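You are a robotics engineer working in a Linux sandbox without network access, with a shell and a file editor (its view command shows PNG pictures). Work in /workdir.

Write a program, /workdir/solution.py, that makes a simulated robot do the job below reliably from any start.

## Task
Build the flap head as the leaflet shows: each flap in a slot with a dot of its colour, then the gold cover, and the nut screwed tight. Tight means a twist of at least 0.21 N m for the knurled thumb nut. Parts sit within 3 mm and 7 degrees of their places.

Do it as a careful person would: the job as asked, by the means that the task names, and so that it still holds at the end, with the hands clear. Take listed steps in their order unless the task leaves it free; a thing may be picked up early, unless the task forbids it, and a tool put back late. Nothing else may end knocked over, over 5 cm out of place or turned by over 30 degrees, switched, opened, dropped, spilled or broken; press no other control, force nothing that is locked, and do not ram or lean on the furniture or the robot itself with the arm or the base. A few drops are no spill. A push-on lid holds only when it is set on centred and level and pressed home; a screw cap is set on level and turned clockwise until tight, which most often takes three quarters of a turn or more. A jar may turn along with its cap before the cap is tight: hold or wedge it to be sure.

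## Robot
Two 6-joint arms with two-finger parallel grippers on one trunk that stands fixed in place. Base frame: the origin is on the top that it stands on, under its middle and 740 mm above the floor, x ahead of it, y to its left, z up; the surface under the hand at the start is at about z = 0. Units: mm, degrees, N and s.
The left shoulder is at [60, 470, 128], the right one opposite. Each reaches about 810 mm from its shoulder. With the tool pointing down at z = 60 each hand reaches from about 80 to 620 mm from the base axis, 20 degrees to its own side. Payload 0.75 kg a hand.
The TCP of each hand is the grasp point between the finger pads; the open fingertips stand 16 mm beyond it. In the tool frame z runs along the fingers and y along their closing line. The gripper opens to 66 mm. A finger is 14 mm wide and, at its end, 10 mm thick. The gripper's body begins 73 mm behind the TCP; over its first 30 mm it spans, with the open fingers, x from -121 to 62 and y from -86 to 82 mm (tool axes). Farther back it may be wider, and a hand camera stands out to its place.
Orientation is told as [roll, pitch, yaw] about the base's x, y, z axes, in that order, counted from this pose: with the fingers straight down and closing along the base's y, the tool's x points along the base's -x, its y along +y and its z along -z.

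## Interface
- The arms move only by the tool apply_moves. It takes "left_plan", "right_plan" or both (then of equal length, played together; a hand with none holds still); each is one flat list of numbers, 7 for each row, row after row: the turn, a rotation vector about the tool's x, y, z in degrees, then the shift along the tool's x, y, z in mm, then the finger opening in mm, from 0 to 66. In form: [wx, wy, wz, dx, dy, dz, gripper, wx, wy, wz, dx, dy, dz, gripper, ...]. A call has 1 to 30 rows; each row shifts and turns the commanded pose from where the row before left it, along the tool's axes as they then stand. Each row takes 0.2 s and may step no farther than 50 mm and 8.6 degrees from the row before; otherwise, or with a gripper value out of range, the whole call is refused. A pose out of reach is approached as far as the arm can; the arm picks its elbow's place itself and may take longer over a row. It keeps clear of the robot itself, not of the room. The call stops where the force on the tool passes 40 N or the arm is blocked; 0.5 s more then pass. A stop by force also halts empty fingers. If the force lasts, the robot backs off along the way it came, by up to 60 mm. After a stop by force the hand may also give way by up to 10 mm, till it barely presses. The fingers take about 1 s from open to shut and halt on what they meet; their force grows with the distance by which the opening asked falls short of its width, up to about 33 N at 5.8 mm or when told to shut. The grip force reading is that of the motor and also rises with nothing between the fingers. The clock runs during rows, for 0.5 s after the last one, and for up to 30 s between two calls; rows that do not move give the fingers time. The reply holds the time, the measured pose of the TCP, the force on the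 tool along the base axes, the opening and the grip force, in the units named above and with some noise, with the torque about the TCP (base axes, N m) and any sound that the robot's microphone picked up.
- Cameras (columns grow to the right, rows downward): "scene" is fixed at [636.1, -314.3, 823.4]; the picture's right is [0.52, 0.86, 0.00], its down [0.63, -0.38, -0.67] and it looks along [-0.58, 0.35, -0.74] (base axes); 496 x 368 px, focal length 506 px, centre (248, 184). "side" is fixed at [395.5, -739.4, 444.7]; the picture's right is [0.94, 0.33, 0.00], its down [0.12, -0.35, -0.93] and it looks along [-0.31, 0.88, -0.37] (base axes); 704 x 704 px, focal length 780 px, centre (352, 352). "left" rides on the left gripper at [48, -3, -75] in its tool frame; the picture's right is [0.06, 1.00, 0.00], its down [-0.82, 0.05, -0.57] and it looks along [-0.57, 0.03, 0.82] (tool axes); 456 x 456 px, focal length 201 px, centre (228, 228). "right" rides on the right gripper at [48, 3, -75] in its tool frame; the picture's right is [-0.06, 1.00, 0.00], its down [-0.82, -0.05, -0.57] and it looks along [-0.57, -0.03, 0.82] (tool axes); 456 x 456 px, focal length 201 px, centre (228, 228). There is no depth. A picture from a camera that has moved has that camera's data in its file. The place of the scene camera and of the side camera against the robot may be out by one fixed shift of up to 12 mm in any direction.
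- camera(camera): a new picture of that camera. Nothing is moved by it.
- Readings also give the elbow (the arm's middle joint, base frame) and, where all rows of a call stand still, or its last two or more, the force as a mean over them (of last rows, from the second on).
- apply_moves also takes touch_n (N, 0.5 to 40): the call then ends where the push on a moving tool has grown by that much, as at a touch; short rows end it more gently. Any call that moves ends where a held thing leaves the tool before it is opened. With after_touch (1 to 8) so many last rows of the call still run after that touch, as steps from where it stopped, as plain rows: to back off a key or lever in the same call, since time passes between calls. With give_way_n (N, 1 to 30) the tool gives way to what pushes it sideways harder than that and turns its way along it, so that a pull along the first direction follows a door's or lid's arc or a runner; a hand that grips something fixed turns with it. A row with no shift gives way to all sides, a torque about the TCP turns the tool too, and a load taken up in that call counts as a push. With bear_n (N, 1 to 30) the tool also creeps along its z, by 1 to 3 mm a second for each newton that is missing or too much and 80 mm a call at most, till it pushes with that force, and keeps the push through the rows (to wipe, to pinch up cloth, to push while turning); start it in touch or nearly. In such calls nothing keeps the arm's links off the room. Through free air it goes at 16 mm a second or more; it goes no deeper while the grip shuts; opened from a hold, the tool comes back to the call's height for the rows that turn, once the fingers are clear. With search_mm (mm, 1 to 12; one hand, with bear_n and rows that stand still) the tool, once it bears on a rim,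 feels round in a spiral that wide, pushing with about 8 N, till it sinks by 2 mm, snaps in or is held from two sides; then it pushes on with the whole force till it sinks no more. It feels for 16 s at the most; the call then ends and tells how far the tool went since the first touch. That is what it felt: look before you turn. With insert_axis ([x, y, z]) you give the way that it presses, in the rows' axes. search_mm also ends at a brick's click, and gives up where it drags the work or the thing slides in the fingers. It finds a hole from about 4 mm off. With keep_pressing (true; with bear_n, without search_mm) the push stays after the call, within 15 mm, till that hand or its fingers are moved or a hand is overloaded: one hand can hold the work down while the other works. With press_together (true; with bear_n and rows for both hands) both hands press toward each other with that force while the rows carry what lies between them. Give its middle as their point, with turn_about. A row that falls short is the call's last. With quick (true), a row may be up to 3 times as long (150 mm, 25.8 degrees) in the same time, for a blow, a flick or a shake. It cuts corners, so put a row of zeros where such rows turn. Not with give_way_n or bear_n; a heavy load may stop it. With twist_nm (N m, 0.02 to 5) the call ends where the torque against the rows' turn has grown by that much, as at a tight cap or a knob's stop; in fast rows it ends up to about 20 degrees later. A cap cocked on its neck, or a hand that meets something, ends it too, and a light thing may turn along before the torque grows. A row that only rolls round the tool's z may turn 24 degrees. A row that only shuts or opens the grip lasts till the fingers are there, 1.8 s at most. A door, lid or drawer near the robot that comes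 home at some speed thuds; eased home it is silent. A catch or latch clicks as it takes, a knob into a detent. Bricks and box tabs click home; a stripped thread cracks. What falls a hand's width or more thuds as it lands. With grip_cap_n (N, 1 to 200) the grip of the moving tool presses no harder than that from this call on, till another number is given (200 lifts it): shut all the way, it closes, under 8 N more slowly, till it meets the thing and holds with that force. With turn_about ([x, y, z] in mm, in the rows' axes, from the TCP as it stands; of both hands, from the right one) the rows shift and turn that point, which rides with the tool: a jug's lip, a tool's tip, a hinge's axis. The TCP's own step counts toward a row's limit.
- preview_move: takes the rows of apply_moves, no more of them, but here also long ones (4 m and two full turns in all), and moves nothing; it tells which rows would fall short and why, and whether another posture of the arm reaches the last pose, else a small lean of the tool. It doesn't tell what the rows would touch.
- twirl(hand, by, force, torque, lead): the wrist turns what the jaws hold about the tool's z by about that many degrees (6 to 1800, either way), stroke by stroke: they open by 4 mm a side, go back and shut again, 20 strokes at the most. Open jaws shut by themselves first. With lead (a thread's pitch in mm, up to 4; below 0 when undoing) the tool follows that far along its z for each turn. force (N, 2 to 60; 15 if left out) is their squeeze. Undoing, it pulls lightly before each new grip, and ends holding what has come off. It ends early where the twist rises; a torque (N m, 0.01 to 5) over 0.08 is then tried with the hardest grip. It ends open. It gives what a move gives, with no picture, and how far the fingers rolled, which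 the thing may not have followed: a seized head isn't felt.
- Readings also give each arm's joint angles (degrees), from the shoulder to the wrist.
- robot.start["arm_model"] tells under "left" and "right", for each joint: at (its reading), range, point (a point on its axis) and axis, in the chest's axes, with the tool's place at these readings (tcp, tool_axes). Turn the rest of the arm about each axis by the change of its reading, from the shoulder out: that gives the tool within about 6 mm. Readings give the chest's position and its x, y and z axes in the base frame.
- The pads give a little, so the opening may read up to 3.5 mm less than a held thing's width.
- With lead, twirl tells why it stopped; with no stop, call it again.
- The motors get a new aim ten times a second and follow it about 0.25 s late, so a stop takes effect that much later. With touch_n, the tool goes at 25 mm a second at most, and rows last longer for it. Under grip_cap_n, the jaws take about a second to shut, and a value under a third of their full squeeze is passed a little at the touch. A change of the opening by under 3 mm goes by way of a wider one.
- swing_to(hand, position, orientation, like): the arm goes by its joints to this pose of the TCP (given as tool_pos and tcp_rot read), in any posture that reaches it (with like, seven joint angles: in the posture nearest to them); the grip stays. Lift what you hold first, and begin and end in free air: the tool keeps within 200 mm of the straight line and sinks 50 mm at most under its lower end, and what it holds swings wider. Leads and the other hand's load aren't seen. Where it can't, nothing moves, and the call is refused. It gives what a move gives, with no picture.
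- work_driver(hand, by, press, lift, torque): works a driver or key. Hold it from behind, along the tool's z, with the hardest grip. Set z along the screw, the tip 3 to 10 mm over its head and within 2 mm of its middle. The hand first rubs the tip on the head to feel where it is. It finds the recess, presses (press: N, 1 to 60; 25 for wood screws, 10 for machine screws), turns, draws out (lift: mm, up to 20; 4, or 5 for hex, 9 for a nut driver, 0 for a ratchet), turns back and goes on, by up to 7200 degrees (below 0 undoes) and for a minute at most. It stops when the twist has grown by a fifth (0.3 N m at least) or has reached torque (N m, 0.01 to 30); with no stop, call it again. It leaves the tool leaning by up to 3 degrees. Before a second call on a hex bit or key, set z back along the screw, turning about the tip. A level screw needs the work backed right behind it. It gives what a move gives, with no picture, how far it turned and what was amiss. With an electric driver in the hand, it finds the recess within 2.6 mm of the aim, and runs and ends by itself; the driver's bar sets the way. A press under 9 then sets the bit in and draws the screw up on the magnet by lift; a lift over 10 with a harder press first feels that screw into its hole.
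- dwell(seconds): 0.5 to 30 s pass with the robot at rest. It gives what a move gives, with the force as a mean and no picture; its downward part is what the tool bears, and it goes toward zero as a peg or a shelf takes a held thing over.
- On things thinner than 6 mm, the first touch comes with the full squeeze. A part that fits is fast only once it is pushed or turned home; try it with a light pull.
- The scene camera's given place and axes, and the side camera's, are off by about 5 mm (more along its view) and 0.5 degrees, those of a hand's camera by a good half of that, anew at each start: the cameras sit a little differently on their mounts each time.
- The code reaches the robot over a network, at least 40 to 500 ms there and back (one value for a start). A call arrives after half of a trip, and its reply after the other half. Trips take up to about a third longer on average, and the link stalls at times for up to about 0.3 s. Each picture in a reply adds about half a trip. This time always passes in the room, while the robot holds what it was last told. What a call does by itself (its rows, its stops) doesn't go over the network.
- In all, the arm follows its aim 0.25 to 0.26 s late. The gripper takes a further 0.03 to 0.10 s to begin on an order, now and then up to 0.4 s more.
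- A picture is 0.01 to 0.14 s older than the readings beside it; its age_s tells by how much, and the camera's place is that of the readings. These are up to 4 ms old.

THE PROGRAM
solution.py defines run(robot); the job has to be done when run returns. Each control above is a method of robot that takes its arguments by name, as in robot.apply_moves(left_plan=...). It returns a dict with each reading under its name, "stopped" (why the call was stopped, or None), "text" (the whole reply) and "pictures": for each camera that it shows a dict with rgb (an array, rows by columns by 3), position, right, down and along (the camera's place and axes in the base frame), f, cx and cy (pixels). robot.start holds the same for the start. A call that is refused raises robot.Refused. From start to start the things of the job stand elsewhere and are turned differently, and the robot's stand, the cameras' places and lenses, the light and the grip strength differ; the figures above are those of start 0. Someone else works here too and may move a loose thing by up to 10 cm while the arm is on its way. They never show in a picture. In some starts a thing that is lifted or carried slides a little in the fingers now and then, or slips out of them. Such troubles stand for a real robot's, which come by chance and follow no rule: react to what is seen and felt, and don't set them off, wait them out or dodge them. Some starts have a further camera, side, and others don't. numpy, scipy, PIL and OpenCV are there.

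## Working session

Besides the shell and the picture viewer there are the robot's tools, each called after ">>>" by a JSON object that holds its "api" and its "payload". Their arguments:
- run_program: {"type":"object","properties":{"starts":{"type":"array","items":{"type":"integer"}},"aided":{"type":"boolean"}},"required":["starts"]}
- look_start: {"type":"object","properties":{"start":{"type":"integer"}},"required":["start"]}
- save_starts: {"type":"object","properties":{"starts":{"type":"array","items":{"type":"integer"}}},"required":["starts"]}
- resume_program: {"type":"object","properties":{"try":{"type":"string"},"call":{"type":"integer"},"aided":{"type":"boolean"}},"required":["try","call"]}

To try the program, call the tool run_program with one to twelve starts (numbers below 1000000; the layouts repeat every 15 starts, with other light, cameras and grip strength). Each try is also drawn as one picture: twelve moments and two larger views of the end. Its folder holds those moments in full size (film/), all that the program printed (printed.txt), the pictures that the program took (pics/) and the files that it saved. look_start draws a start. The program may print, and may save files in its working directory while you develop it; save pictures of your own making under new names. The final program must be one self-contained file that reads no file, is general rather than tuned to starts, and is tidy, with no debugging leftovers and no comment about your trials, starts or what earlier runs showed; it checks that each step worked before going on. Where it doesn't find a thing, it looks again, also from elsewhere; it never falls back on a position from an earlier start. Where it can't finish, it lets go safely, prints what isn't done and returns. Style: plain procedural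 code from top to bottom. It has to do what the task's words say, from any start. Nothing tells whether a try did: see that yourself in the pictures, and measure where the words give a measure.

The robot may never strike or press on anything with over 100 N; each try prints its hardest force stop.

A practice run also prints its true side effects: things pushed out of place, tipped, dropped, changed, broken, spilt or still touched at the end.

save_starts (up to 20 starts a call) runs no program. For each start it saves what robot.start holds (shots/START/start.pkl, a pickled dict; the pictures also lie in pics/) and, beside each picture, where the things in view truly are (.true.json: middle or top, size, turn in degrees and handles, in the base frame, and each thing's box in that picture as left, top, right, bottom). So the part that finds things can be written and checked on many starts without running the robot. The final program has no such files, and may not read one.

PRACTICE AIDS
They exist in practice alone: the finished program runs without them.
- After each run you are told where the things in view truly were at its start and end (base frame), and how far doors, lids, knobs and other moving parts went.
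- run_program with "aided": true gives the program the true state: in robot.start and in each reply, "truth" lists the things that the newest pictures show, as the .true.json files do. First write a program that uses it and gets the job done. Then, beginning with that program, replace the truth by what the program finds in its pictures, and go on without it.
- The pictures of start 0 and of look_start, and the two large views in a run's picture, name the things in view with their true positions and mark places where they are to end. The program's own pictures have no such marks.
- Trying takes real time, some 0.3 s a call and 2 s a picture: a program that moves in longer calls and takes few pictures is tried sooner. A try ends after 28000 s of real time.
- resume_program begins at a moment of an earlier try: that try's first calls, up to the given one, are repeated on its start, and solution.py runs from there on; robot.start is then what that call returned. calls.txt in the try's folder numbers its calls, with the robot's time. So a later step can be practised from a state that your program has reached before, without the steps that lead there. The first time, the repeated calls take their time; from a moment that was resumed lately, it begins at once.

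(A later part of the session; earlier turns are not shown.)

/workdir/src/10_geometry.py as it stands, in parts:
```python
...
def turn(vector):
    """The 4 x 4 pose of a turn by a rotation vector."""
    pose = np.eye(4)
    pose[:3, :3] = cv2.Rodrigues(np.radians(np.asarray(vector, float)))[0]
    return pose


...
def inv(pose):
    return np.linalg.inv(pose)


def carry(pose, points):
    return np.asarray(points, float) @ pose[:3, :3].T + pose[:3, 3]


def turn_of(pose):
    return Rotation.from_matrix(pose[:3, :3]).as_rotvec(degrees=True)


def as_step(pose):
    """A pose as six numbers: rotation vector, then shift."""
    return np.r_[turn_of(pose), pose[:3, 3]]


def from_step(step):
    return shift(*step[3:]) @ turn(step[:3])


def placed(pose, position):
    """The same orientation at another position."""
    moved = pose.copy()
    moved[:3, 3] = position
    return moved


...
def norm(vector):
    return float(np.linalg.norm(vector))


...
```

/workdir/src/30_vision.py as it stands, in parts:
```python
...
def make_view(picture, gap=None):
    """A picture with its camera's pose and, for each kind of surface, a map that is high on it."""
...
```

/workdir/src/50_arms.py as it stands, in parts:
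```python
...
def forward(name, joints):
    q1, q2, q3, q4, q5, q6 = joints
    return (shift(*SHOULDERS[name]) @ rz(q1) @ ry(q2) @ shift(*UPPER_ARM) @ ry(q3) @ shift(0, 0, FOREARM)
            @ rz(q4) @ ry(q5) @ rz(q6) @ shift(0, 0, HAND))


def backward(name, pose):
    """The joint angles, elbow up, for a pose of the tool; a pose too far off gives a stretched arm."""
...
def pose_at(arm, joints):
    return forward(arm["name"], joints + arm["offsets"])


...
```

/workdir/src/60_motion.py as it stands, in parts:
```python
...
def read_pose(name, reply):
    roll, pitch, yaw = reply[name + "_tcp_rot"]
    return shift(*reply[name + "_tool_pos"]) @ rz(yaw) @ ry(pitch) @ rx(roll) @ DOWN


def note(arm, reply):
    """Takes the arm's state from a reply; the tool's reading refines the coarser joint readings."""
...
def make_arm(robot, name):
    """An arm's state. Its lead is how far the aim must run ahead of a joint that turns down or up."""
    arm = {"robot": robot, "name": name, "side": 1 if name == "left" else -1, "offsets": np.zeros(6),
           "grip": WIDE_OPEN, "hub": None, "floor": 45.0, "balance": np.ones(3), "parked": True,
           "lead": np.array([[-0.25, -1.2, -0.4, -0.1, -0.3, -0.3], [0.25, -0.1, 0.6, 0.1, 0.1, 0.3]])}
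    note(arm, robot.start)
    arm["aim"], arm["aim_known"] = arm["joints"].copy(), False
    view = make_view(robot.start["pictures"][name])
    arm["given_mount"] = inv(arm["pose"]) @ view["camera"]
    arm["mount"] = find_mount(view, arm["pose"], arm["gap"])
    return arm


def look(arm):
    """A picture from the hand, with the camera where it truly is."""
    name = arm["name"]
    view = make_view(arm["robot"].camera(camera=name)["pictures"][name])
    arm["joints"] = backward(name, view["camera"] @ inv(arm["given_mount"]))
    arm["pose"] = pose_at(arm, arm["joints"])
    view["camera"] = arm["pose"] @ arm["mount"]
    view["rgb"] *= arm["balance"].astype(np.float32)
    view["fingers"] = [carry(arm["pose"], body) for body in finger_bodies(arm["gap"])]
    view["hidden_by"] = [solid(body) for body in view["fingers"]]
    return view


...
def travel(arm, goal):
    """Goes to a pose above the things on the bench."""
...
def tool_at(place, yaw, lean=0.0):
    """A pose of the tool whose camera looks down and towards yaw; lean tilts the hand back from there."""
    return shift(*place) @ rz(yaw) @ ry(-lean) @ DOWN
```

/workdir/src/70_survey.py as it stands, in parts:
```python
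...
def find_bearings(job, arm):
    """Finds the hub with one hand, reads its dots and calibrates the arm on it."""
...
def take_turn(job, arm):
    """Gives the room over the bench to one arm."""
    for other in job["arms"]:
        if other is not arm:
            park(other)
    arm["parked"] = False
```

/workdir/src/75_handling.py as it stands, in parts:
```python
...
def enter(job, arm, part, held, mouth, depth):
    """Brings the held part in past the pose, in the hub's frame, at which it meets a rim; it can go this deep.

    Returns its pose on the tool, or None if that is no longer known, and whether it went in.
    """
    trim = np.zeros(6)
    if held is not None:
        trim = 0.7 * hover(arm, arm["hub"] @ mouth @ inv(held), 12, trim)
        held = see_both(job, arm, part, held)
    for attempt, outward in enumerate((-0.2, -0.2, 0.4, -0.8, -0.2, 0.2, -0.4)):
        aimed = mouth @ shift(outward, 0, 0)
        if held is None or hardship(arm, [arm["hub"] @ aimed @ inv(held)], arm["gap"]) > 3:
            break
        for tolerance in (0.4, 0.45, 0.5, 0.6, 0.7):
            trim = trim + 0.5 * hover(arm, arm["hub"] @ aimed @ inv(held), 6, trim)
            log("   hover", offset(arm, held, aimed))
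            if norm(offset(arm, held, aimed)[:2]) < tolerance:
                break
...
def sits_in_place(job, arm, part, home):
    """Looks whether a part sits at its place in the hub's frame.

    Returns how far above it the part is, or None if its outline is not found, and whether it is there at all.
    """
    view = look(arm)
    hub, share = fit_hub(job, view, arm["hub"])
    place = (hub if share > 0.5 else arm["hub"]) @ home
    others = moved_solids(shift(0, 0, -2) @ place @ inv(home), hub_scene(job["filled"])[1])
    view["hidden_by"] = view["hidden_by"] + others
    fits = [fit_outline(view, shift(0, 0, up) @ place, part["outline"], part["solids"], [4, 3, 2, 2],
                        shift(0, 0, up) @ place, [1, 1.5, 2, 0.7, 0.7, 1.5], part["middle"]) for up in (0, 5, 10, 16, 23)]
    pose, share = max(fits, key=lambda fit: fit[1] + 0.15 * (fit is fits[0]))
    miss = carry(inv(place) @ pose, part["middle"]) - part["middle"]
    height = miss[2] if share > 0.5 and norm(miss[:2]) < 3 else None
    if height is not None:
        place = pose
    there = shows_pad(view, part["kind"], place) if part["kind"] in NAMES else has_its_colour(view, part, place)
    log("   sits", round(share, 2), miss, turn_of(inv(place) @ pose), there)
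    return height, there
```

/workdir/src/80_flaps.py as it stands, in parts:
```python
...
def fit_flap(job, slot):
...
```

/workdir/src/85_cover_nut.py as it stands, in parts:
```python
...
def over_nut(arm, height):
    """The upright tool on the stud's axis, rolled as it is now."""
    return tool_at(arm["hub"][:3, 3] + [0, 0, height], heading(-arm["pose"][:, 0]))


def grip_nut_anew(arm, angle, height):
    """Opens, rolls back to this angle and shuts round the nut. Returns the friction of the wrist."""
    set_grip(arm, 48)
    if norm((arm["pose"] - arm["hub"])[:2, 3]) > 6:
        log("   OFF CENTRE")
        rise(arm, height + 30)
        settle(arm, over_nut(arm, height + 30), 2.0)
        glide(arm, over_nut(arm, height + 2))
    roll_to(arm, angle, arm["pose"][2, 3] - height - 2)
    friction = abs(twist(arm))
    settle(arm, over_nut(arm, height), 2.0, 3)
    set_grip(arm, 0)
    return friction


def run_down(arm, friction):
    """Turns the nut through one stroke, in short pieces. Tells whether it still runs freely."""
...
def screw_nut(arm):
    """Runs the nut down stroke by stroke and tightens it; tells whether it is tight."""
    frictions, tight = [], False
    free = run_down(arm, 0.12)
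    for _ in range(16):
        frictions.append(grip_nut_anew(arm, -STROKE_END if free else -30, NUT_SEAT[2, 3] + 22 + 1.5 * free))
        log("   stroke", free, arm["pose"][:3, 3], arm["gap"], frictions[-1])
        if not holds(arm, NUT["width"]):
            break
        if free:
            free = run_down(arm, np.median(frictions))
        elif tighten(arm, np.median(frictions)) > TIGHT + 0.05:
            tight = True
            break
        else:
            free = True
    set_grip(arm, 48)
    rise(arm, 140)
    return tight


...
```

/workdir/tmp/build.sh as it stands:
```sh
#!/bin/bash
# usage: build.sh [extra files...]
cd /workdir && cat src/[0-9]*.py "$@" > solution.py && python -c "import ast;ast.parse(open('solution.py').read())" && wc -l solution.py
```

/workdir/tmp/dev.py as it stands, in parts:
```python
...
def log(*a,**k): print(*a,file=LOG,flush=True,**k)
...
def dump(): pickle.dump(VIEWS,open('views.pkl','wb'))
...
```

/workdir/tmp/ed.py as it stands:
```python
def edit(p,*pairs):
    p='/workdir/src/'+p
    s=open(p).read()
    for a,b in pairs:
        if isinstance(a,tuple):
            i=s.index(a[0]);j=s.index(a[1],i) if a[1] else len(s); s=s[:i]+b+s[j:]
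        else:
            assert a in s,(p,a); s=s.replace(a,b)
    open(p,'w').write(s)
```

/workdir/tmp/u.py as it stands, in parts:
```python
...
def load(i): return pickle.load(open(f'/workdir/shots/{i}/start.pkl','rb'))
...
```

```bash
cd /workdir; awk '/^SLOT 3/,/^SLOT 6/' runs/023_start13/log.txt | cut -c1-150; python tmp/tl.py 023 | tail -30
```

```text
SLOT 3 red flap [  69.99 -169.45   24.69] cost 0.02 [ 0. -5.  0.]
      [view 18 t=88]   pick 0.93 [ 0.14 -0.17 -0.01  0.04  0.94  0.98]
      [view 19 t=90]   pick 0.93 [-0.04 -0.41  0.24  0.31 -0.04 -0.3 ]
      [view 20 t=91]   pick 0.91 [ 0.52  0.41  0.41 -0.12  0.1   0.1 ]
   gap 10.9 32.8 [ 0.33  0.3   0.27 -1.68 -0.24 -0.08]
      [view 21 t=94]   held [-0.08 -0.13 -0.33  0.57  0.19  0.12] 10.9
      [view 22 t=97]   hub 1.0 [-0.04  0.18  0.   -0.77  1.35 -0.11] [-0.21  0.13  0.17 -0.08 -0.09 -0.08]
      [view 23 t=99]   hub 0.96 [-0.14 -0.08  0.06  0.06  0.07  0.56] [-0.09  0.09  0.1  -0.02 -0.03  0.01]
   hover [-0.35 -0.17  2.63]
      lower 2.1 [-0.21 -0.26 -1.83] 3.5
      lower 4.3 [ 0.17  0.45 -2.8 ] 4.0
      lower 6.4 [ 0.28  0.83 -3.21] 4.0
      lower 8.5 [ 0.47  0.63 -3.5 ] 11.2
   land [ 0.35  0.56 -1.02] [2.7, 8.7, 11.2] None
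      [view 24 t=106]   hub 0.91 [-0.04 -0.09 -0.01  0.03 -0.06 -0.12] [-0.03 -0.05 -0.02  0.09 -0.03 -0.11]
   rim [-0.57  1.02 -1.18] [-0.48  0.79 -0.24]
   hover [-0.26 -0.73  3.71]
   hover [-0.47  0.1   3.38]
   hover [-0.47 -0.03  4.91]
      lower 2.6 [-0.21 -0.14 -2.5 ] 2.4
      lower 5.2 [ 0.36  0.14 -3.98] 2.0
      lower 7.7 [ 0.36  0.17 -4.18] 2.2
      lower 10.3 [ 0.36  0.78 -4.52] 8.4
   land [0.16 0.81 0.27] [2.1, 5.6, 8.4] None
      [view 25 t=116]   hub 0.93 [ 0.   -0.01 -0.02 -0.02 -0.02  0.03] [ 0.04 -0.01  0.03  0.22 -0.02 -0.88]
   rim [-0.7   1.18 -1.01] [-0.62  0.97 -0.2 ]
   hover [-0.48 -1.38  4.9 ]
   hover [0.31 0.61 5.26]
   hover [0.15 0.55 6.32]
   hover [-0.01 -0.25  5.64]
      lower 2.3 [ 0.08  0.47 -1.31] 2.3
      lower 4.5 [-0.32  0.07 -3.3 ] 2.4
      lower 6.8 [ 0.08  0.2  -4.87] 2.3
      lower 9.1 [ 0.35  0.58 -5.19] 6.0
   land [0.28 0.88 0.35] [2.0, 7.2, 6.0] None
      [view 26 t=129]   hub 0.93 [-0.02  0.01  0.   -0.03 -0.21  0.34] [ 0.02 -0.01  0.05  0.21 -0.04 -0.82]
   rim [-0.79  1.37 -0.91] [-0.72  1.18 -0.18]
   hover [-0.24 -0.01  8.18]
      lower 2.3 [-0.15  0.54 -2.19] 2.9
      lower 4.6 [-0.16  0.56 -3.42] 3.0
      lower 6.9 [-0.26  0.47 -5.9 ] 3.2
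      lower 9.2 [-0.28  0.62 -7.79] 4.6
      lower 11.6 [ 0.2   1.04 -8.38] 5.0
   land [ 0.56  0.62 -0.33] [1.5, 3.1, 5.0] None
      [view 27 t=136]   hub 0.93 [-0.02 -0.03 -0.02  0.02 -0.04 -0.  ] [-0.01  0.01  0.01  0.19 -0.04 -0.72]
   rim [-0.51  0.85 -1.08] [-0.43  0.63 -0.22]
   hover [-0.13  0.16  7.82]
      lower 2.3 [ 0.06  0.14 -2.19] 1.9
      lower 4.5 [-0.16  0.23 -4.2 ] 3.2
      lower 6.8 [-0.27  0.05 -6.29] 3.7
      lower 9.0 [ 0.01  0.44 -7.79] 4.5
      lower 11.3 [ 0.21  0.8  -8.18] 8.1
   land [ 0.32  1.01 -0.48] [2.1, 3.3, 8.1] None
   fix aim after: stopped in row 3 (right hand): it sank and bears again, or is held from two sides; the commanded pose is now the measured one
   land [  0.58   0.6  -33.82] [-0.1, -4.7, 0.7] None
   home [0.47 0.65 1.08] [1.2, -3.5, 4.0] None
      [view 28 t=154]   sits 0.8 [0.48 0.08 1.37] [-0. -0.  0.] True
      [view 29 t=158]seek red flap right [('upright', 0.67, array([ 135.98, -125.82,   26.77]))]
SLOT 6 red flap [ 135.98 -125.82   26.77] cost 0.02 [ 0. -5.  0.]
OK 108 [-0.4  0.2] [-0.5 -0.1] [-0.3  0.4] [-0.9 -0.5] [-0.4  0.1] [-0.7  1.3] [ 0.1 -0. ] [-1.1  0.5] [-0.8  0.4] [-0.   0.2] [-0.4 -0.2] [-0.1 -0.3] [-0.5  0.3] [-0.4 -0. ] [-0.9 -0.2] [ 0.2 -0.5] [-0.7 -0.4] [-0.5 -0.1] [-0.2  0.5] [-0.3  0.2] [-0.6  0.2] [-0.5  0.2] [-0.2  0.9] [0.2 0.4] [-0.3  0.9] [0.2 0.1] [-0.3 -0.1] [-0.1  0.1] [-1.  -0.4] [-0.7 -0. ] [-0.5  0.3] [-0.6  0.9] [-0.8  0.2] [-0.3  0.2] [-0.3  0.1] [-0.4  0.4] [-0.5  0.1] [0.  1.3] [0.  0.6] [-0.7  0.6] [0.  0.6] [-0.3  0.1] [-0.7  0.5] [-0.2  1.3] [-0.1 -0.5] [-1.2  0.3] [0.2 0.4] [-0.3  0.5] [-0.2 -0. ] [0.  0.4] [-0.6 -0.1] [-1.1 -0.4] [-0.  -0.4] [-0.6  0.5] [-1.3 -0.7] [-0.9 -0.4] [0.4 0.1] [-1.  -0.2] [0.2 0.5] [1.3 0.3] [-0.9 -0.6] [ 0.3 -0.4] [-1.2 -0.5] [-0.4  0.3] [ 1.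 -0.] [ 0.3 -0.7] [0.  0.1] [ 0.6 -1. ] [-1.2 -0.1] [-0.5 -0.5] [-0.5 -0.9] [-0.8  0.2] [0.2 0.5] [-1.1  0.4] [-0.8  1.4] [-0.5 -0.1] [-1.2  0.4] [-1.3  0.6] [-0.8  0. ] [-0.8  1.3] [-0.5  0.1] [-0.5 -0.1] [-0.3 -0.2] [-0.7  0.1] [-0.4 -0.4] [-0.9 -0.5] [-2.1 -0.5] [-0.1  0. ] [-0.2 -0.5] [-0.3  0.4] [-0.4 -0.1] [-0.4  0.6] [-0.6  0.4] [-0.7  0.6] [ 0.3 -0.1] [-0.6  0.3] [-0.3  0.4] [0.4 0.8] [-0.5 -0.1] [-0.8  0.4] [-0.6  1.4] [0.2 0.3] [-0.5  0.7] [0.4 0.5] [-0.5 -0.6] [-0.5  1.5] [ 0.6 -0.4] [-0.3 -0.1]
BAD 57 [-0.1 -0.3 -1.3  4.8  0.1  0.3] [ 0.2 -0.   0.1  7.2  2.1  0.1] [ 1.  -0.3  0.1  7.9  2.   0.2] [-0.4 -0.2  3.5  0.   1.7 -0.1] [ 0.7 -0.  -0.6  2.4 -0.3  0.8] [ 0.2 -1.6  1.1  7.6  1.8 -2.3] [-0.1  0.4 -2.2  2.7  0.8 -0.1] [-0.2  0.7 -0.3  6.4  1.2 -0.1] [ 0.3 -0.6 -1.   7.7  0.9  0. ] [ 0.6 -0.5  0.3  6.   1.2  0.1] [ 0.6 -0.7  0.3  3.7  1.4  0. ] [ 0.3 -0.8 -0.3  2.1  0.8  0.1] [ 0.7 -0.8 -0.5  6.2] [ 0.3 -0.6 -1.4  6.5  1.   0.2] [-0.8  0.3 -1.4  5.1 -0.9 -0.8] [ 0.6 -0.3 -1.3  3.9  1.2  0.1] [ 0.   0.2 -0.7  7.2  0.9  0.1] [ 0.1 -0.2 -0.6  5.   1.1  0.1] [ 0.7  0.4 -1.   5.   1.2  0.1] [ 0.3  0.1 -0.5  2.7  0.8  0.1] [-0.2  0.8 -0.8  4.8 -1.  -0.4] [-0.5  0.5  0.2  5.2 -1.  -0.6] [-0.7  1.1 -0.7  5.4 -1.  -0.6] [-0.5  1.  -0.3  3.2 -1.  -0.4] [-1.6  0.3 -0.1  6.1 -2.1  0.2] [-1.2 -0.3 -0.2  7.8 -2.5 -0.1] [-1.6 -0.6 -0.   7.4 -2.6 -0.4] [-0.5  0.1 -0.2  9.7 -1.4  0.2] [ 1.6 -0.  -1.8  4.5] [-1.4 -0.8 -1.9  8.  -0.6  0.3] [0.  0.8 0.7 5.6 2.6 0.1] [ 0.3  0.3 -0.6  3.8  1.7  0.1] [-0.2  0.6 -0.2  7.   1.2  0.1] [-0.3  1.   0.8  5.3  2.  -0. ] [-0.3  0.8 -0.5  7.1  1.   0.1] [ 0.7  0.9  0.3 10.1  2.4  0. ] [-0.5  1.1 -0.5  6.5  1.1  0.1] [-0.   0.8 -0.   8.4] [ 0.2  0.  -1.   5.7  1.1  0.1] [0.3 0.1 0.  6.  1.6 0.1] [ 0.2 -0.1 -0.2  8.   1.2  0.2] [-0.2  1.4 -0.7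  4.   0.2  0.1] [1.1 0.6 1.3 7.1 2.1 1.8] [ 0.7 -1.1 -0.7  7.6  1.5 -0.1] [ 1.1 -1.   0.1  2.7  2.2 -0.1] [ 1.7 -0.7  0.3  6.   2.5 -0.1] [-0.1 -0.5 -1.1  3.5  1.2 -0.1] [-0.5 -0.4 -0.1  5.3  1.1 -0. ] [ 0.3 -0.5  0.3  6.9  2.  -0.2] [-1.2 -1.3  3.   2.3  1.1 -1.1] [-0.2 -1.5  1.4  7.5 -0.2 -2.4] [-0.6  0.2 -2.5  5.6 -0.9 -0.6] [-0.8  0.5 -0.6  4.2 -1.  -0.5] [-0.8  0.1 -0.6  6.3 -1.  -0.6] [-1.   0.3  0.6  2.3 -1.6  0.9] [-0.3  0.5 -0.3 -1.2 -1.2 -0.3] [-0.3  0.5 -0.9  4.8 -1.   1. ]
```

```bash
cd /workdir; cat tmp/tl.py tmp/show.py tmp/lib.py; awk '/^FETCH nut/,/\[view 104/' runs/023_start24/log.txt | cut -c1-110 | grep -E "hover|lower|land"
```

```text
import glob,re,sys,numpy as np
np.set_printoptions(precision=1,suppress=True,linewidth=170)
def nums(s): return [float(x) for x in re.findall(r'-?\d+\.?\d*(?:e-?\d+)?',s)]
ok=[];bad=[]
for f in sorted(glob.glob(f'/workdir/runs/{sys.argv[1]}_*/log.txt')):
    slot=None
    for l in open(f):
        l=re.sub(r' *\[view \d+ t=\d+\]','',l).strip();w=l.split()
        if not w: continue
        if w[0]=='SLOT': slot=int(w[1])
        if w[0]=='FETCH': slot=None
        if slot is None: continue
        a=np.radians(40*slot+(180 if int(f.split('start')[1].split('/')[0])%15==7 else 0))
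        rot=lambda m:np.array([m[0]*np.cos(a)+m[1]*np.sin(a),-m[0]*np.sin(a)+m[1]*np.cos(a),m[2]])
        n=nums(l)
        if w[0]=='hover': low=[];hov=np.array(n[:3])
        if w[0]=='lower': low.append(n)
        if w[0]=='land':
            m=np.array(n[:3]);path=np.array([hov+0]+[hov+x[1:4] for x in low]);path+=m-path[-1]
            k=np.argmin(np.abs(path[:,2]))
            if m[2]<-3: ok.append(rot(path[k]))
            else: bad.append([*rot(m),low[-1][4]-low[0][4]]);pend=len(bad)-1
        if w[0]=='rim': bad[-1]=bad[-1]+list(rot(np.array(n[3:6]))[:2])
print('OK',len(ok),' '.join(str(o[:2]) for o in ok))
print('BAD',len(bad),' '.join(str(np.array(b)) for b in bad))
import sys
from lib import *
run=sys.argv[1];V=pickle.load(open(f'/workdir/runs/{run}/views.pkl','rb'));idx=[int(a) for a in sys.argv[2].split(',')]
k=int(sys.argv[3]) if len(sys.argv)>3 else 2
box=[int(a) for a in sys.argv[4].split(',')] if len(sys.argv)>4 else [0,456,0,456]
ims=[]
for i in idx:
    v=V[i];v['rgb']=v['rgb'].astype(np.float32);items=[]
    for f in v['fits']:
        if f[1] is None: continue
        if f[0]=='hub': items.append((f[1],*hub_scene(*f[2:])))
        else: items.append(f[1:4])
    im=overlay(v,items,k,.8)[box[0]*k:box[1]*k,box[2]*k:box[3]*k].copy();cv2.putText(im,str(i),(5,25),0,.8,(255,0,255),2);ims.append(im)
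save('/workdir/tmp/z.png',grid(ims,min(len(ims),max(1,1850//ims[0].shape[1]))))
print(len(V))
import glob,pickle,json,time
for _f in sorted(glob.glob('/workdir/src/[0-9]*.py')): exec(compile(open(_f).read(),_f,'exec'))
np.set_printoptions(precision=2,suppress=True,linewidth=170)
from u import save,grid
def overlay(view,items,k=2,gamma=1):
    im=cv2.resize((255*(view['rgb']/255)**gamma).astype(np.uint8),None,fx=k,fy=k,interpolation=cv2.INTER_CUBIC)
    for pose,outline,solids in items:
        e=outline[visible(view,pose,outline[:,:3],solids)]
        for u,v in pixels_of(view,carry(pose,e[:,:3])): cv2.circle(im,(int((u*k-.5)*16),int((v*k-.5)*16)),12,(255,255,0),-1,cv2.LINE_AA,4)
    return im
   hover [-0.23  0.34  5.76]
   hover [-0.07  0.24  5.75]
      lower 2.3 [ 0.39 -0.42 -1.71] 2.8
      lower 4.6 [ 0.12 -0.15 -4.52] 2.1
      lower 6.9 [ 0.34 -0.42 -5.71] 5.8
      lower 9.2 [ 0.34 -0.52 -5.72] 12.0
   land [ 0.31 -0.14  0.02] [-0.4, -1.6, 12.0] None
   hover [ 0.05 -0.63  5.96]
   hover [-0.39 -0.33  6.92]
   hover [-0.12 -0.16  6.32]
      lower 2.4 [ 0.39 -0.08 -2.77] 2.8
      lower 4.8 [ 0.3   0.69 -5.4 ] 1.8
      lower 7.2 [ 0.3   0.62 -7.3 ] 2.5
      lower 9.5 [ 0.11  1.08 -8.1 ] 7.3
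      lower 11.9 [ 0.04  1.21 -8.3 ] 10.4
   land [-0.09  1.27 -1.98] [-0.6, -0.9, 10.4] None
   hover [-0.33  0.83  5.9 ]
   hover [ 0.52 -0.28  5.83]
   hover [-0.06 -0.21  5.99]
      lower 2.3 [ 0.09 -0.31 -0.18] 7.5
      lower 4.7 [-0.2  -1.53 -0.92] 9.0
   land [-0.35 -2.31  5.04] [0.0, -4.2, 9.0] None
   hover [-0.56  0.45  3.85]
   hover [-0.57  0.96  6.86]
   hover [ 0.04 -0.55  6.53]
   hover [0.37 0.1  6.41]
      lower 2.4 [-0.07  0.2  -3.32] 2.1
      lower 4.8 [-0.07  0.68 -5.11] 2.4
      lower 7.2 [ 0.04  0.35 -7.73] 2.9
      lower 9.6 [-0.16  0.26 -8.02] 7.0
      lower 12.0 [-0.34 -0.35 -8.79] 9.1
   land [ 0.08  0.44 -2.39] [-0.5, 0.4, 9.1] None
```

```bash
cd /workdir; cat > tmp/x1.py <<'E'

_look2=look
def look(arm):
    before=arm['pose'].copy(); jb=arm['joints'].copy(); r=arm['reply']
    v=_look2(arm)
    note2=dict(arm); note(note2,arm['robot'].dwell(seconds=0.5))
    print(v['n'],arm['name'],'look-note',arm['pose'][:3,3]-before[:3,3],turn_of(arm['pose']@inv(before)),'later-note',note2['pose'][:3,3]-before[:3,3],'read-model',read_pose(arm['name'],r)[:3,3]-forward(arm['name'],jb)[:3,3],'F',r[arm['name']+'_ft_force'])
    return v
def build(job):
    for arm in job["arms"]:
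        find_bearings(job, arm)
    for slot in (0,3): fit_flap(job,slot)
E
tmp/build.sh tmp/dev.py tmp/x1.py
```

```text
1657 solution.py
```

>>> {"api": "run_program", "payload": {"starts": [13]}}

```text
start 13: the program ran to its end; ended at 155 s after 113 calls; force stops 0; side effects: none; picture: runs/024_start13/film.png
truly, at the start (base frame, mm): red abrasive flap middle [72.0, -166.0, 26.0], turned 179.0 degrees; green abrasive flap middle [135.0, -214.0, 26.0], turned 179.0 degrees; blue abrasive flap middle [8.0, -165.0, 26.0], turned 179.0 degrees; red abrasive flap middle [137.0, -122.0, 26.0], turned 179.0 degrees; green abrasive flap middle [73.0, -120.0, 26.0], turned 179.0 degrees; blue abrasive flap middle [71.0, -212.0, 26.0], turned 179.0 degrees; red abrasive flap middle [7.0, -211.0, 26.0], turned 179.0 degrees; green abrasive flap middle [9.0, -119.0, 26.0], turned 179.0 degrees; blue abrasive flap middle [136.0, -168.0, 26.0], turned 179.0 degrees; gold cover disc middle [198.0, 146.0, 5.0], turned 117.0 degrees; knurled thumb nut middle [100.0, 206.0, 8.0], turned 76.0 degrees; sample clevis pin middle [155.0, 630.0, 38.0], turned 110.0 degrees; black pin block middle [155.0, 630.0, 9.0], turned 86.0 degrees; cream flap holder middle [73.0, -166.0, 8.0], turned 89.0 degrees
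truly, at the end (base frame, mm): red abrasive flap middle [198.0, 20.0, 57.0], turned 0.0 degrees; green abrasive flap middle [136.0, -214.0, 26.0], turned 179.0 degrees; blue abrasive flap middle [8.0, -165.0, 26.0], turned 179.0 degrees; red abrasive flap middle [137.0, -122.0, 26.0], turned 179.0 degrees; green abrasive flap middle [73.0, -120.0, 26.0], turned 179.0 degrees; blue abrasive flap middle [72.0, -212.0, 26.0], turned 179.0 degrees; red abrasive flap middle [133.0, 58.0, 57.0], turned 120.0 degrees; green abrasive flap middle [9.0, -119.0, 26.0], turned 179.0 degrees; blue abrasive flap middle [136.0, -168.0, 26.0], turned 179.0 degrees; gold cover disc middle [198.0, 146.0, 5.0], turned 117.0 degrees; knurled thumb nut middle [100.0, 206.0, 8.0], turned 76.0 degrees; new element middle [215.0, -630.0, 15.0], turned 90.0 degrees; black pin block middle [155.0, 630.0, 9.0], turned 86.0 degrees; cream flap holder middle [73.0, -166.0, 8.0], turned 89.0 degrees
.32] [-0.14 -0.01 -0.04] later-note [ 0.09 -0.11  0.2 ] read-model [-0.01  0.01  0.01] F [0.6, 6.6, -0.3]
8 right look-note [-0.65  0.28 -0.  ] [-0.05 -0.06 -0.07] later-note [-0.   -0.12 -0.16] read-model [-0.02 -0.03 -0.  ] F [2.3, 6.6, 2.5]
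9 right look-note [-1.08 -0.47 -0.18] [-0.13 -0.14 -0.02] later-note [-0.   -0.11 -0.2 ] read-model [-0.03  0.04 -0.01] F [0.3, 1.1, 3.3]
10 right look-note [-1.23 -0.34 -0.02] [-0.06 -0.13 -0.01] later-note [-0.01 -0.24 -0.21] read-model [-0.   -0.02 -0.01] F [-1.0, 1.2, 3.0]
11 right look-note [-1.04  0.02 -0.3 ] [-0.07 -0.12  0.01] later-note [-0.01 -0.24 -0.5 ] read-model [ 0.03 -0.04  0.02] F [-0.9, 1.7, 3.4]
12 right look-note [-1.13 -0.1  -0.38] [-0.1  -0.14  0.01] later-note [0.   0.19 0.37] read-model [ 0.01 -0.01  0.  ] F [-0.3, -0.1, -5.8]
13 right look-note [-0.25 -0.11 -0.29] [ 0.02  0.01 -0.01] later-note [-0.   -0.09 -0.39] read-model [-0.02  0.01 -0.01] F [1.0, 1.2, 2.6]
14 right look-note [-0.08 -0.23 -0.29] [-0.03  0.02 -0.01] later-note [-0.1  -0.12 -0.33] read-model [-0.   -0.   -0.01] F [1.1, 0.9, 3.0]
15 right look-note [-0.19 -0.35 -0.03] [-0.01 -0.02 -0.04] later-note [-0.01  0.07  0.31] read-model [0.01 0.   0.02] F [0.3, 0.5, -2.4]
16 right look-note [-1.14  0.3  -0.1 ] [-0.09 -0.01 -0.06] later-note [ 0.   -0.09 -0.09] read-model [ 0.01  0.01 -0.  ] F [2.1, 8.8, 2.7]
17 right look-note [-1.11 -0.6  -0.45] [-0.12 -0.16  0.05] later-note [ 0.19 -0.73 -0.69] read-model [-0.02 -0.02  0.02] F [0.3, 0.7, 3.4]
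18 right look-note [-1.13 -0.33 -0.26] [-0.08 -0.14 -0.02] later-note [-0.03 -0.1  -0.18] read-model [-0.01 -0.    0.05] F [-0.7, 2.5, 2.9]
19 right look-note [-1.21 -0.22 -0.17] [-0.09 -0.12 -0.02] later-note [ 0.   -0.21 -0.19] read-model [ 0.04 -0.    0.01] F [0.1, 1.5, 4.1]
20 right look-note [-1.06 -0.45 -0.23] [-0.1  -0.14 -0.01] later-note [-0.    0.23  0.31] read-model [-0.01  0.02  0.01] F [1.4, -0.2, -4.9]
21 right look-note [-1.16  0.11 -0.42] [-0.11 -0.07 -0.  ] later-note [ 0.09 -0.12  0.09] read-model [-0.01 -0.01  0.  ] F [2.6, 15.5, 1.6]
22 right look-note [-0.81  0.32  0.02] [-0.1  -0.05 -0.02] later-note [ 0.   -0.09 -0.29] read-model [-0.  0. -0.] F [0.6, 1.1, 2.4]
23 right look-note [-1.05  0.35 -0.05] [-0.07 -0.04  0.  ] later-note [0. 0. 0.] read-model [-0.01 -0.    0.  ] F [1.7, 2.3, 6.5]
24 right look-note [-1.11  0.08 -0.24] [-0.13 -0.05 -0.03] later-note [0.01 0.16 0.32] read-model [-0.    0.04  0.02] F [0.3, -0.9, -3.1]
The flap head is built and its nut is tight.
```

```bash
cd /workdir; cat > tmp/x1.py <<'E'

def build(job):
    R=[]
    for arm in job["arms"]:
        n=arm['name']; take_turn(job,arm); rb=arm['robot']
        def rec(r,p): R.append((n,{k:v for k,v in r.items() if k not in('pictures','text')},{k:v for k,v in p.items() if k!='rgb'}))
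        rec(rb.start,rb.start['pictures'][n])
        for x,y,z,yaw,lean in ((250,300,250,0,0),(250,300,250,-90,0),(250,250,200,-180,0),(250,250,200,-220,10),(200,150,180,-130,30),(200,150,180,-40,30),(200,350,180,40,-20),(280,350,160,90,0)):
            travel(arm,tool_at((x,arm['side']*y,z),arm['side']*yaw,lean))
            r=rb.dwell(seconds=1); c=rb.camera(camera=n); rec(r,c['pictures'][n])
    print(list(c.keys()),c['text'][:400]); print(list(r.keys()), list(r['pictures']))
    pickle.dump(R,open('pairs.pkl','wb'))
E
tmp/build.sh tmp/dev.py tmp/x1.py
```

```text
1657 solution.py
```

>>> {"api": "run_program", "payload": {"starts": [13,24]}}

```text
start 13: the program ran to its end; ended at 81 s after 52 calls; force stops 0; side effects: none; picture: runs/025_start13/film.png
truly, at the start (base frame, mm): red abrasive flap middle [72.0, -166.0, 26.0], turned 179.0 degrees; green abrasive flap middle [135.0, -214.0, 26.0], turned 179.0 degrees; blue abrasive flap middle [8.0, -165.0, 26.0], turned 179.0 degrees; red abrasive flap middle [137.0, -122.0, 26.0], turned 179.0 degrees; green abrasive flap middle [73.0, -120.0, 26.0], turned 179.0 degrees; blue abrasive flap middle [71.0, -212.0, 26.0], turned 179.0 degrees; red abrasive flap middle [7.0, -211.0, 26.0], turned 179.0 degrees; green abrasive flap middle [9.0, -119.0, 26.0], turned 179.0 degrees; blue abrasive flap middle [136.0, -168.0, 26.0], turned 179.0 degrees; gold cover disc middle [198.0, 146.0, 5.0], turned 117.0 degrees; knurled thumb nut middle [100.0, 206.0, 8.0], turned 76.0 degrees; sample clevis pin middle [155.0, 630.0, 38.0], turned 110.0 degrees; black pin block middle [155.0, 630.0, 9.0], turned 86.0 degrees; cream flap holder middle [73.0, -166.0, 8.0], turned 89.0 degrees
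truly, at the end (base frame, mm): red abrasive flap middle [72.0, -166.0, 26.0], turned 179.0 degrees; green abrasive flap middle [135.0, -214.0, 26.0], turned 179.0 degrees; blue abrasive flap middle [8.0, -165.0, 26.0], turned 179.0 degrees; red abrasive flap middle [137.0, -122.0, 26.0], turned 179.0 degrees; green abrasive flap middle [73.0, -120.0, 26.0], turned 179.0 degrees; blue abrasive flap middle [71.0, -212.0, 26.0], turned 179.0 degrees; red abrasive flap middle [7.0, -211.0, 26.0], turned 179.0 degrees; green abrasive flap middle [9.0, -119.0, 26.0], turned 179.0 degrees; blue abrasive flap middle [136.0, -168.0, 26.0], turned 179.0 degrees; gold cover disc middle [198.0, 146.0, 5.0], turned 117.0 degrees; knurled thumb nut middle [100.0, 206.0, 8.0], turned 76.0 degrees; new element middle [215.0, -630.0, 15.0], turned 90.0 degrees; sample clevis pin middle [155.0, 630.0, 38.0], turned 110.0 degrees; black pin block middle [155.0, 630.0, 9.0], turned 86.0 degrees; cream flap holder middle [73.0, -166.0, 8.0], turned 89.0 degrees
['stopped', 'text', 'taken', 'pictures'] taken
['stopped', 'text', 'clock', 'left_tool_pos', 'left_tcp_rot', 'left_ft_force', 'left_mean force', 'left_ft_torque', 'left_finger_gap', 'left_grasp_force', 'left_joint angles', 'left_elbow', 'right_tool_pos', 'right_tcp_rot', 'right_ft_force', 'right_mean force', 'right_ft_torque', 'right_finger_gap', 'right_grasp_force', 'right_joint angles', 'right_elbow', 'chest position', 'chest axes', 'pictures'] []
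The flap head is built and its nut is tight.

start 24: the program ran to its end; ended at 103 s after 52 calls; force stops 0; side effects: none; picture: runs/025_start24/film.png
truly, at the start (base frame, mm): red abrasive flap middle [91.0, -163.0, 26.0], turned 159.0 degrees; green abrasive flap middle [135.0, -229.0, 26.0], turned 159.0 degrees; blue abrasive flap middle [32.0, -140.0, 26.0], turned 159.0 degrees; red abrasive flap middle [168.0, -143.0, 26.0], turned 159.0 degrees; green abrasive flap middle [108.0, -120.0, 26.0], turned 159.0 degrees; blue abrasive flap middle [75.0, -206.0, 26.0], turned 159.0 degrees; red abrasive flap middle [15.0, -183.0, 26.0], turned 159.0 degrees; green abrasive flap middle [48.0, -97.0, 26.0], turned 159.0 degrees; blue abrasive flap middle [151.0, -186.0, 26.0], turned 159.0 degrees; gold cover disc middle [106.0, 297.0, 5.0], turned 73.0 degrees; knurled thumb nut middle [68.0, 224.0, 8.0], turned 120.0 degrees; new element middle [165.0, -580.0, 15.0], turned 90.0 degrees; cream flap holder middle [92.0, -163.0, 8.0], turned 69.0 degrees; sample clevis pin middle [105.0, 680.0, 38.0], turned 110.0 degrees; black pin block middle [105.0, 680.0, 9.0], turned 86.0 degrees
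truly, at the end (base frame, mm): red abrasive flap middle [91.0, -163.0, 26.0], turned 159.0 degrees; green abrasive flap middle [135.0, -229.0, 26.0], turned 159.0 degrees; blue abrasive flap middle [32.0, -140.0, 26.0], turned 159.0 degrees; red abrasive flap middle [168.0, -143.0, 26.0], turned 159.0 degrees; green abrasive flap middle [108.0, -120.0, 26.0], turned 159.0 degrees; blue abrasive flap middle [75.0, -206.0, 26.0], turned 159.0 degrees; red abrasive flap middle [15.0, -183.0, 26.0], turned 159.0 degrees; green abrasive flap middle [48.0, -97.0, 26.0], turned 159.0 degrees; blue abrasive flap middle [151.0, -186.0, 26.0], turned 159.0 degrees; gold cover disc middle [106.0, 297.0, 5.0], turned 73.0 degrees; knurled thumb nut middle [68.0, 224.0, 8.0], turned 120.0 degrees; new element middle [165.0, -580.0, 15.0], turned 90.0 degrees; cream flap holder middle [92.0, -163.0, 8.0], turned 69.0 degrees; sample clevis pin middle [105.0, 680.0, 38.0], turned 110.0 degrees; black pin block middle [105.0, 680.0, 9.0], turned 86.0 degrees; clear filter bowl middle [135.0, -780.0, 92.0], turned 90.0 degrees
['stopped', 'text', 'taken', 'pictures'] taken
['stopped', 'text', 'clock', 'left_tool_pos', 'left_tcp_rot', 'left_ft_force', 'left_mean force', 'left_ft_torque', 'left_finger_gap', 'left_grasp_force', 'left_joint angles', 'left_elbow', 'right_tool_pos', 'right_tcp_rot', 'right_ft_force', 'right_mean force', 'right_ft_torque', 'right_finger_gap', 'right_grasp_force', 'right_joint angles', 'right_elbow', 'chest position', 'chest axes', 'pictures'] []
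The flap head is built and its nut is tight.
```

```bash
cd /workdir/tmp; cat > t.py <<'E'
from lib import *
for run in ('025_start13','025_start24'):
    R=pickle.load(open(f'/workdir/runs/{run}/pairs.pkl','rb'))
    for n in ('left','right'):
        T=[read_pose(n,r) for m,r,p in R if m==n]
        C=[make_view({**p,'rgb':np.zeros((2,2,3))})['camera'] for m,r,p in R if m==n]
        print(run,n)
        M0=inv(T[0])@C[0]
        for t,c in zip(T,C): print('  ',as_step(inv(t)@c@inv(M0)), as_step(c@inv(M0)@inv(t))[:3], (c@inv(M0)-t)[:3,3])
        def res(v): return np.concatenate([as_step(inv(from_step(v[:6])@t@M0@from_step(v[6:]))@c)*[3,3,3,1,1,1] for t,c in zip(T,C)])
        s=least_squares(res,np.zeros(12)); print('  A',s.x[:6],'B',s.x[6:],'rms',np.sqrt((s.fun**2).mean()))
print(R[0][2]); print(R[1][1])
E
python t.py
```

```text
025_start13 left
   [-0. -0.  0. -0.  0. -0.] [ 0. -0. -0.] [0. 0. 0.]
   [ 0.    0.05 -0.03  0.1  -0.17 -0.04] [-0.    0.05  0.03] [-0.1  -0.17  0.04]
   [-0.1   0.08 -0.04 -0.79 -1.58  0.17] [ 0.08 -0.1   0.04] [-1.58 -0.79 -0.17]
   [ 0.01  0.19  0.01 -1.88 -0.04  0.22] [ 0.01 -0.19 -0.01] [-1.88  0.04 -0.22]
   [ 0.03  0.18 -0.01 -1.71  0.02  0.29] [-0.09 -0.16  0.  ] [-1.33  1.1   0.01]
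   [-0.06  0.08  0.05 -1.   -1.09  0.51] [ 0.01 -0.11 -0.01] [-1.56 -0.16  0.07]
   [-0.02 -0.01  0.02 -0.22 -0.92 -0.07] [ 0.02 -0.03 -0.01] [-0.47 -0.81  0.17]
   [ 0.03  0.03  0.06 -0.18  0.19  0.44] [-0.06 -0.01 -0.05] [-0.11  0.16 -0.47]
   [ 0.04  0.16  0.01 -0.97  0.66  0.34] [-0.16 -0.04 -0.01] [-0.67  0.97 -0.34]
  A [-0.02 -0.07  0.02 -0.62 -0.06 -0.5 ] B [ 0.09  0.    0.02 -0.38  0.93  0.44] rms 0.12651952607059422
025_start13 right
   [-0.  0.  0.  0.  0.  0.] [ 0.  0. -0.] [-0.  0. -0.]
   [ 0.01 -0.02  0.07  0.04 -0.14  0.19] [-0.01 -0.02 -0.07] [-0.04 -0.14 -0.19]
   [ 0.05  0.07  0.05 -0.83  1.    0.15] [-0.07 -0.05 -0.05] [-1.01  0.83 -0.15]
   [-0.1   0.09  0.05 -1.55  0.51  0.37] [-0.1  -0.09 -0.05] [-1.55 -0.51 -0.36]
   [-0.07  0.07 -0.02 -0.98 -0.46  0.29] [-0.01 -0.09  0.03] [-1.07 -0.3  -0.11]
   [ 0.    0.09 -0.05 -0.27  0.96  0.29] [-0.05 -0.08  0.04] [-0.98 -0.33 -0.12]
   [-0.02  0.09 -0.01  0.6   0.5  -0.34] [-0.05  0.08  0.02] [-0.85 -0.06  0.  ]
   [ 0.   -0.03 -0.04 -0.89 -0.27 -0.05] [-0.02 -0.03  0.04] [ 0.48 -0.76 -0.25]
   [-0.06  0.09  0.01 -0.47 -0.52 -0.02] [ 0.09 -0.06 -0.01] [-0.52 -0.47  0.02]
  A [-0.02 -0.04  0.06 -0.86 -0.4  -1.74] B [ 0.06 -0.03  0.06  0.21  1.42 -0.67] rms 0.11901917373036938
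025_start24 left
   [-0. -0. -0. -0.  0. -0.] [0. 0. 0.] [ 0.  0. -0.]
   [ 0.03 -0.03 -0.03  0.03 -0.44 -0.5 ] [-0.03 -0.04  0.03] [-0.03 -0.44  0.5 ]
   [ 0.09 -0.16 -0.02 -1.99  0.33 -0.35] [-0.16  0.09  0.02] [ 0.34 -1.99  0.34]
   [-0.1  -0.23 -0.02 -1.7   1.36 -0.07] [-0.1   0.23  0.02] [-1.7  -1.35  0.07]
   [-0.06 -0.16 -0.01 -0.8   1.59 -0.5 ] [0.06 0.16 0.02] [-1.56 -0.77  0.64]
   [ 0.08 -0.18 -0.02 -2.05  0.97  0.02] [-0.08  0.18 -0.02] [-0.41 -2.    0.99]
   [ 0.09 -0.07 -0.1  -1.   -0.16 -0.23] [-0.14  0.03  0.04] [ 0.47 -0.6   0.7 ]
   [-0.09 -0.01 -0.   -0.13  0.33 -0.03] [ 0.07  0.05 -0.03] [-0.11  0.34 -0.01]
   [-0.1   0.   -0.01  0.35  1.12 -0.54] [-0.    0.1   0.01] [-1.12 -0.36  0.53]
  A [-0.04  0.09  0.03 -0.74 -1.19  0.46] B [-0.1  -0.01  0.01  0.61  0.85  0.14] rms 0.16085535832963635
025_start24 right
   [ 0.  0. -0.  0.  0.  0.] [-0.  0. -0.] [ 0. -0. -0.]
   [-0.06  0.03 -0.05  0.04  0.37  0.22] [0.06 0.03 0.05] [-0.04  0.37 -0.22]
   [-0.14 -0.05 -0.09  0.76  1.09  0.01] [0.05 0.14 0.08] [-1.08 -0.76 -0.  ]
   [-0.07 -0.16 -0.02 -0.54  1.54 -0.12] [-0.07  0.16  0.02] [-0.54 -1.54  0.14]
   [-0.04 -0.16  0.   -0.43  1.57 -0.1 ] [-0.13  0.1   0.  ] [ 0.7  -1.47  0.17]
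   [ 0.11 -0.02  0.4   1.29  1.29  0.04] [-0.06  0.1  -0.4 ] [-0.27 -1.68 -0.67]
   [-0.08  0.03 -0.05  1.27  0.36 -0.41] [0.01 0.05 0.08] [-1.23 -0.56 -0.27]
   [ 0.09  0.01 -0.07 -0.87 -0.23 -0.25] [-0.04  0.05  0.09] [ 0.54 -0.77 -0.05]
   [ 0.06 -0.06 -0.09 -1.13  0.74 -0.01] [-0.06  0.06  0.09] [ 0.74 -1.13  0.02]
  A [-0.04  0.08 -0.01 -0.44 -0.95 -1.37] B [-0.05  0.03 -0.    0.83  0.81 -1.17] rms 0.22222683805363955
{'position': array([348.8, 466. , 323.7]), 'right': array([-0.05,  1.  ,  0.  ]), 'down': array([0.83, 0.04, 0.56]), 'along': array([ 0.56,  0.03, -0.83]), 'f': 201.3, 'cx': 228.0, 'cy': 228.0, 'age_s': 0.097}
{'stopped': None, 'clock': 5.8, 'left_tool_pos': [248.5, 302.1, 247.3], 'left_tcp_rot': [0.3, 0.3, 0.1], 'left_ft_force': [4.6, -2.4, 3.8], 'left_mean force': [5.41, -2.82, 3.47], 'left_ft_torque': [0.04, 0.0, -0.07], 'left_finger_gap': 65.9, 'left_grasp_force': 0.0, 'left_joint angles': [41.8, -19.8, 0.0, 106.6, 0.0, 93.6, 41.8], 'left_elbow': [24.1, 501.4, 430.2], 'right_tool_pos': [286.2, -372.3, 254.6], 'right_tcp_rot': [-0.3, 0.7, 0.2], 'right_ft_force': [2.0, 1.8, 2.0], 'right_mean force': [0.96, 1.29, 0.94], 'right_ft_torque': [-0.08, 0.09, -0.03], 'right_finger_gap': 65.8, 'right_grasp_force': 0.1, 'right_joint angles': [23.3, -20.6, 0.0, 105.9, 0.0, 95.5, 23.1], 'right_elbow': [14.7, -491.5, 428.5], 'chest position': [0.0, -0.1, 128.0], 'chest axes': [[1.0, 0.0, 0.0], [0.0, 1.0, 0.0], [0.0, 0.0, 1.0]]}
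```

```bash
cd /workdir/tmp; cat > t.py <<'E'
from lib import *
for run in ('025_start13','025_start24'):
    R=pickle.load(open(f'/workdir/runs/{run}/pairs.pkl','rb'))
    for n in ('left','right'):
        T=[read_pose(n,r) for m,r,p in R if m==n]
        J=[np.array(r[n+'_joint angles'])[[0,1,3,4,5,6]]*([-1,1,1,-1,1,-1] if n=='left' else 1) for m,r,p in R if m==n]
        F=[forward(n,j) for j in J]
        C=[make_view({**p,'rgb':np.zeros((2,2,3))})['camera'] for m,r,p in R if m==n]
        print(run,n)
        d=np.array([np.r_[turn_of(t@inv(f)),(t-f)[:3,3]] for t,f in zip(T,F)]);print(' read-FK mean',d.mean(0),'sd',d.std(0))
        M0=inv(T[0])@C[0]
        for name,X in (('FK',F),('read',T)):
            def res(v): return np.concatenate([as_step(inv(placed(turn(v[:3])@t,t[:3,3]+v[3:6])@M0@from_step(v[6:]))@c)*[3,3,3,1,1,1] for t,c in zip(X,C)]+[v*0.1])
            s=least_squares(res,np.zeros(12)); print('  cam vs',name,'A',s.x[:6],'B',s.x[6:],'rms',np.sqrt((s.fun**2).mean()))
        print('  chest',np.mean([r['chest position'] for m,r,p in R],0),np.std([r['chest position'] for m,r,p in R],0))
E
python t.py
```

```text
025_start13 left
 read-FK mean [-0.01  0.02  0.05  0.02 -0.06  0.07] sd [0.05 0.07 0.05 0.21 0.12 0.12]
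  cam vs FK A [-0.05 -0.05  0.02 -0.95  0.01 -0.14] B [ 0.04  0.03 -0.01 -0.41  0.82  0.5 ] rms 0.12695118057857135
  cam vs read A [-0.03 -0.08 -0.03 -0.96  0.07 -0.2 ] B [ 0.09  0.03 -0.01 -0.42  0.85  0.48] rms 0.11686674814262632
  chest [  0.    0.  128.1] [0. 0. 0.]
025_start13 right
 read-FK mean [ 0.   -0.01 -0.03 -0.04 -0.03  0.17] sd [0.03 0.05 0.03 0.2  0.18 0.21]
  cam vs FK A [-0.01 -0.07  0.02 -0.78 -0.07 -1.61] B [ 0.05 -0.02  0.07  0.15  1.56 -0.98] rms 0.13275460143720966
  cam vs read A [-0.02 -0.04  0.04 -0.77 -0.08 -1.56] B [ 0.06 -0.02  0.05  0.24  1.48 -0.76] rms 0.11509366527800344
  chest [  0.    0.  128.1] [0. 0. 0.]
025_start24 left
 read-FK mean [ 0.01 -0.    0.06  0.04  0.03  0.16] sd [0.06 0.07 0.05 0.15 0.32 0.19]
  cam vs FK A [-0.04  0.1  -0.05 -0.56 -0.89  0.2 ] B [-0.17  0.08 -0.1   0.57  0.77  0.34] rms 0.10889533428295657
  cam vs read A [-0.05  0.08 -0.16 -0.58 -0.91  0.08] B [-0.1   0.12 -0.13  0.46  0.74  0.29] rms 0.13639040794816057
  chest [  0.   -0.1 128. ] [0. 0. 0.]
025_start24 right
 read-FK mean [-0.03  0.01 -0.02 -0.08  0.02 -0.01] sd [0.06 0.06 0.04 0.18 0.21 0.2 ]
  cam vs FK A [-0.06  0.1  -0.15 -0.31 -0.86 -1.14] B [-0.11  0.1  -0.09  0.64  0.55 -0.8 ] rms 0.2205070356766845
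  cam vs read A [-0.03  0.09 -0.09 -0.23 -0.86 -1.46] B [-0.05  0.07 -0.05  0.75  0.78 -1.12] rms 0.20384028396748607
  chest [  0.   -0.1 128. ] [0. 0. 0.]
```

```bash
cd /workdir; cat > tmp/e.py <<'E'
from ed import edit
edit('60_motion.py',
 ('''    arm["given_mount"] = inv(arm["pose"]) @ view["camera"]
''',''),
 ('''    view = make_view(arm["robot"].camera(camera=name)["pictures"][name])
    arm["joints"] = backward(name, view["camera"] @ inv(arm["given_mount"]))
    arm["pose"] = pose_at(arm, arm["joints"])
''','''    note(arm, arm["robot"].dwell(seconds=0.5))
    view = make_view(arm["robot"].camera(camera=name)["pictures"][name])
'''),
 ('"""A picture from the hand, with the camera where it truly is."""','"""A picture from the hand at rest, with the camera where it truly is."""'))
edit('75_handling.py',('(-0.2, -0.2, 0.4, -0.8, -0.2, 0.2, -0.4)','(0, 0, 0.6, -0.6, 0, 0.3, -0.3)'),
 ('''    log("   sits"''','''    there = there or height is not None and share > 0.75
    log("   sits"'''))
edit('85_cover_nut.py',
 ('tool_at(arm["hub"][:3, 3] + [0, 0, height], heading','tool_at(carry(arm["hub"], [0, 0, height]), heading'),
 ('if norm((arm["pose"] - arm["hub"])[:2, 3]) > 6:','if norm(as_step(inv(over_nut(arm, arm["pose"][2, 3])) @ arm["pose"])) > 6:'),
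 ('''    free = run_down(arm, 0.12)
''','''    free = norm(arm["pose"][:2, 2]) > 0.07 or run_down(arm, 0.12)
'''))
E
cd tmp && python e.py && cd .. && tmp/build.sh tmp/dev.py
```

```text
1644 solution.py
```

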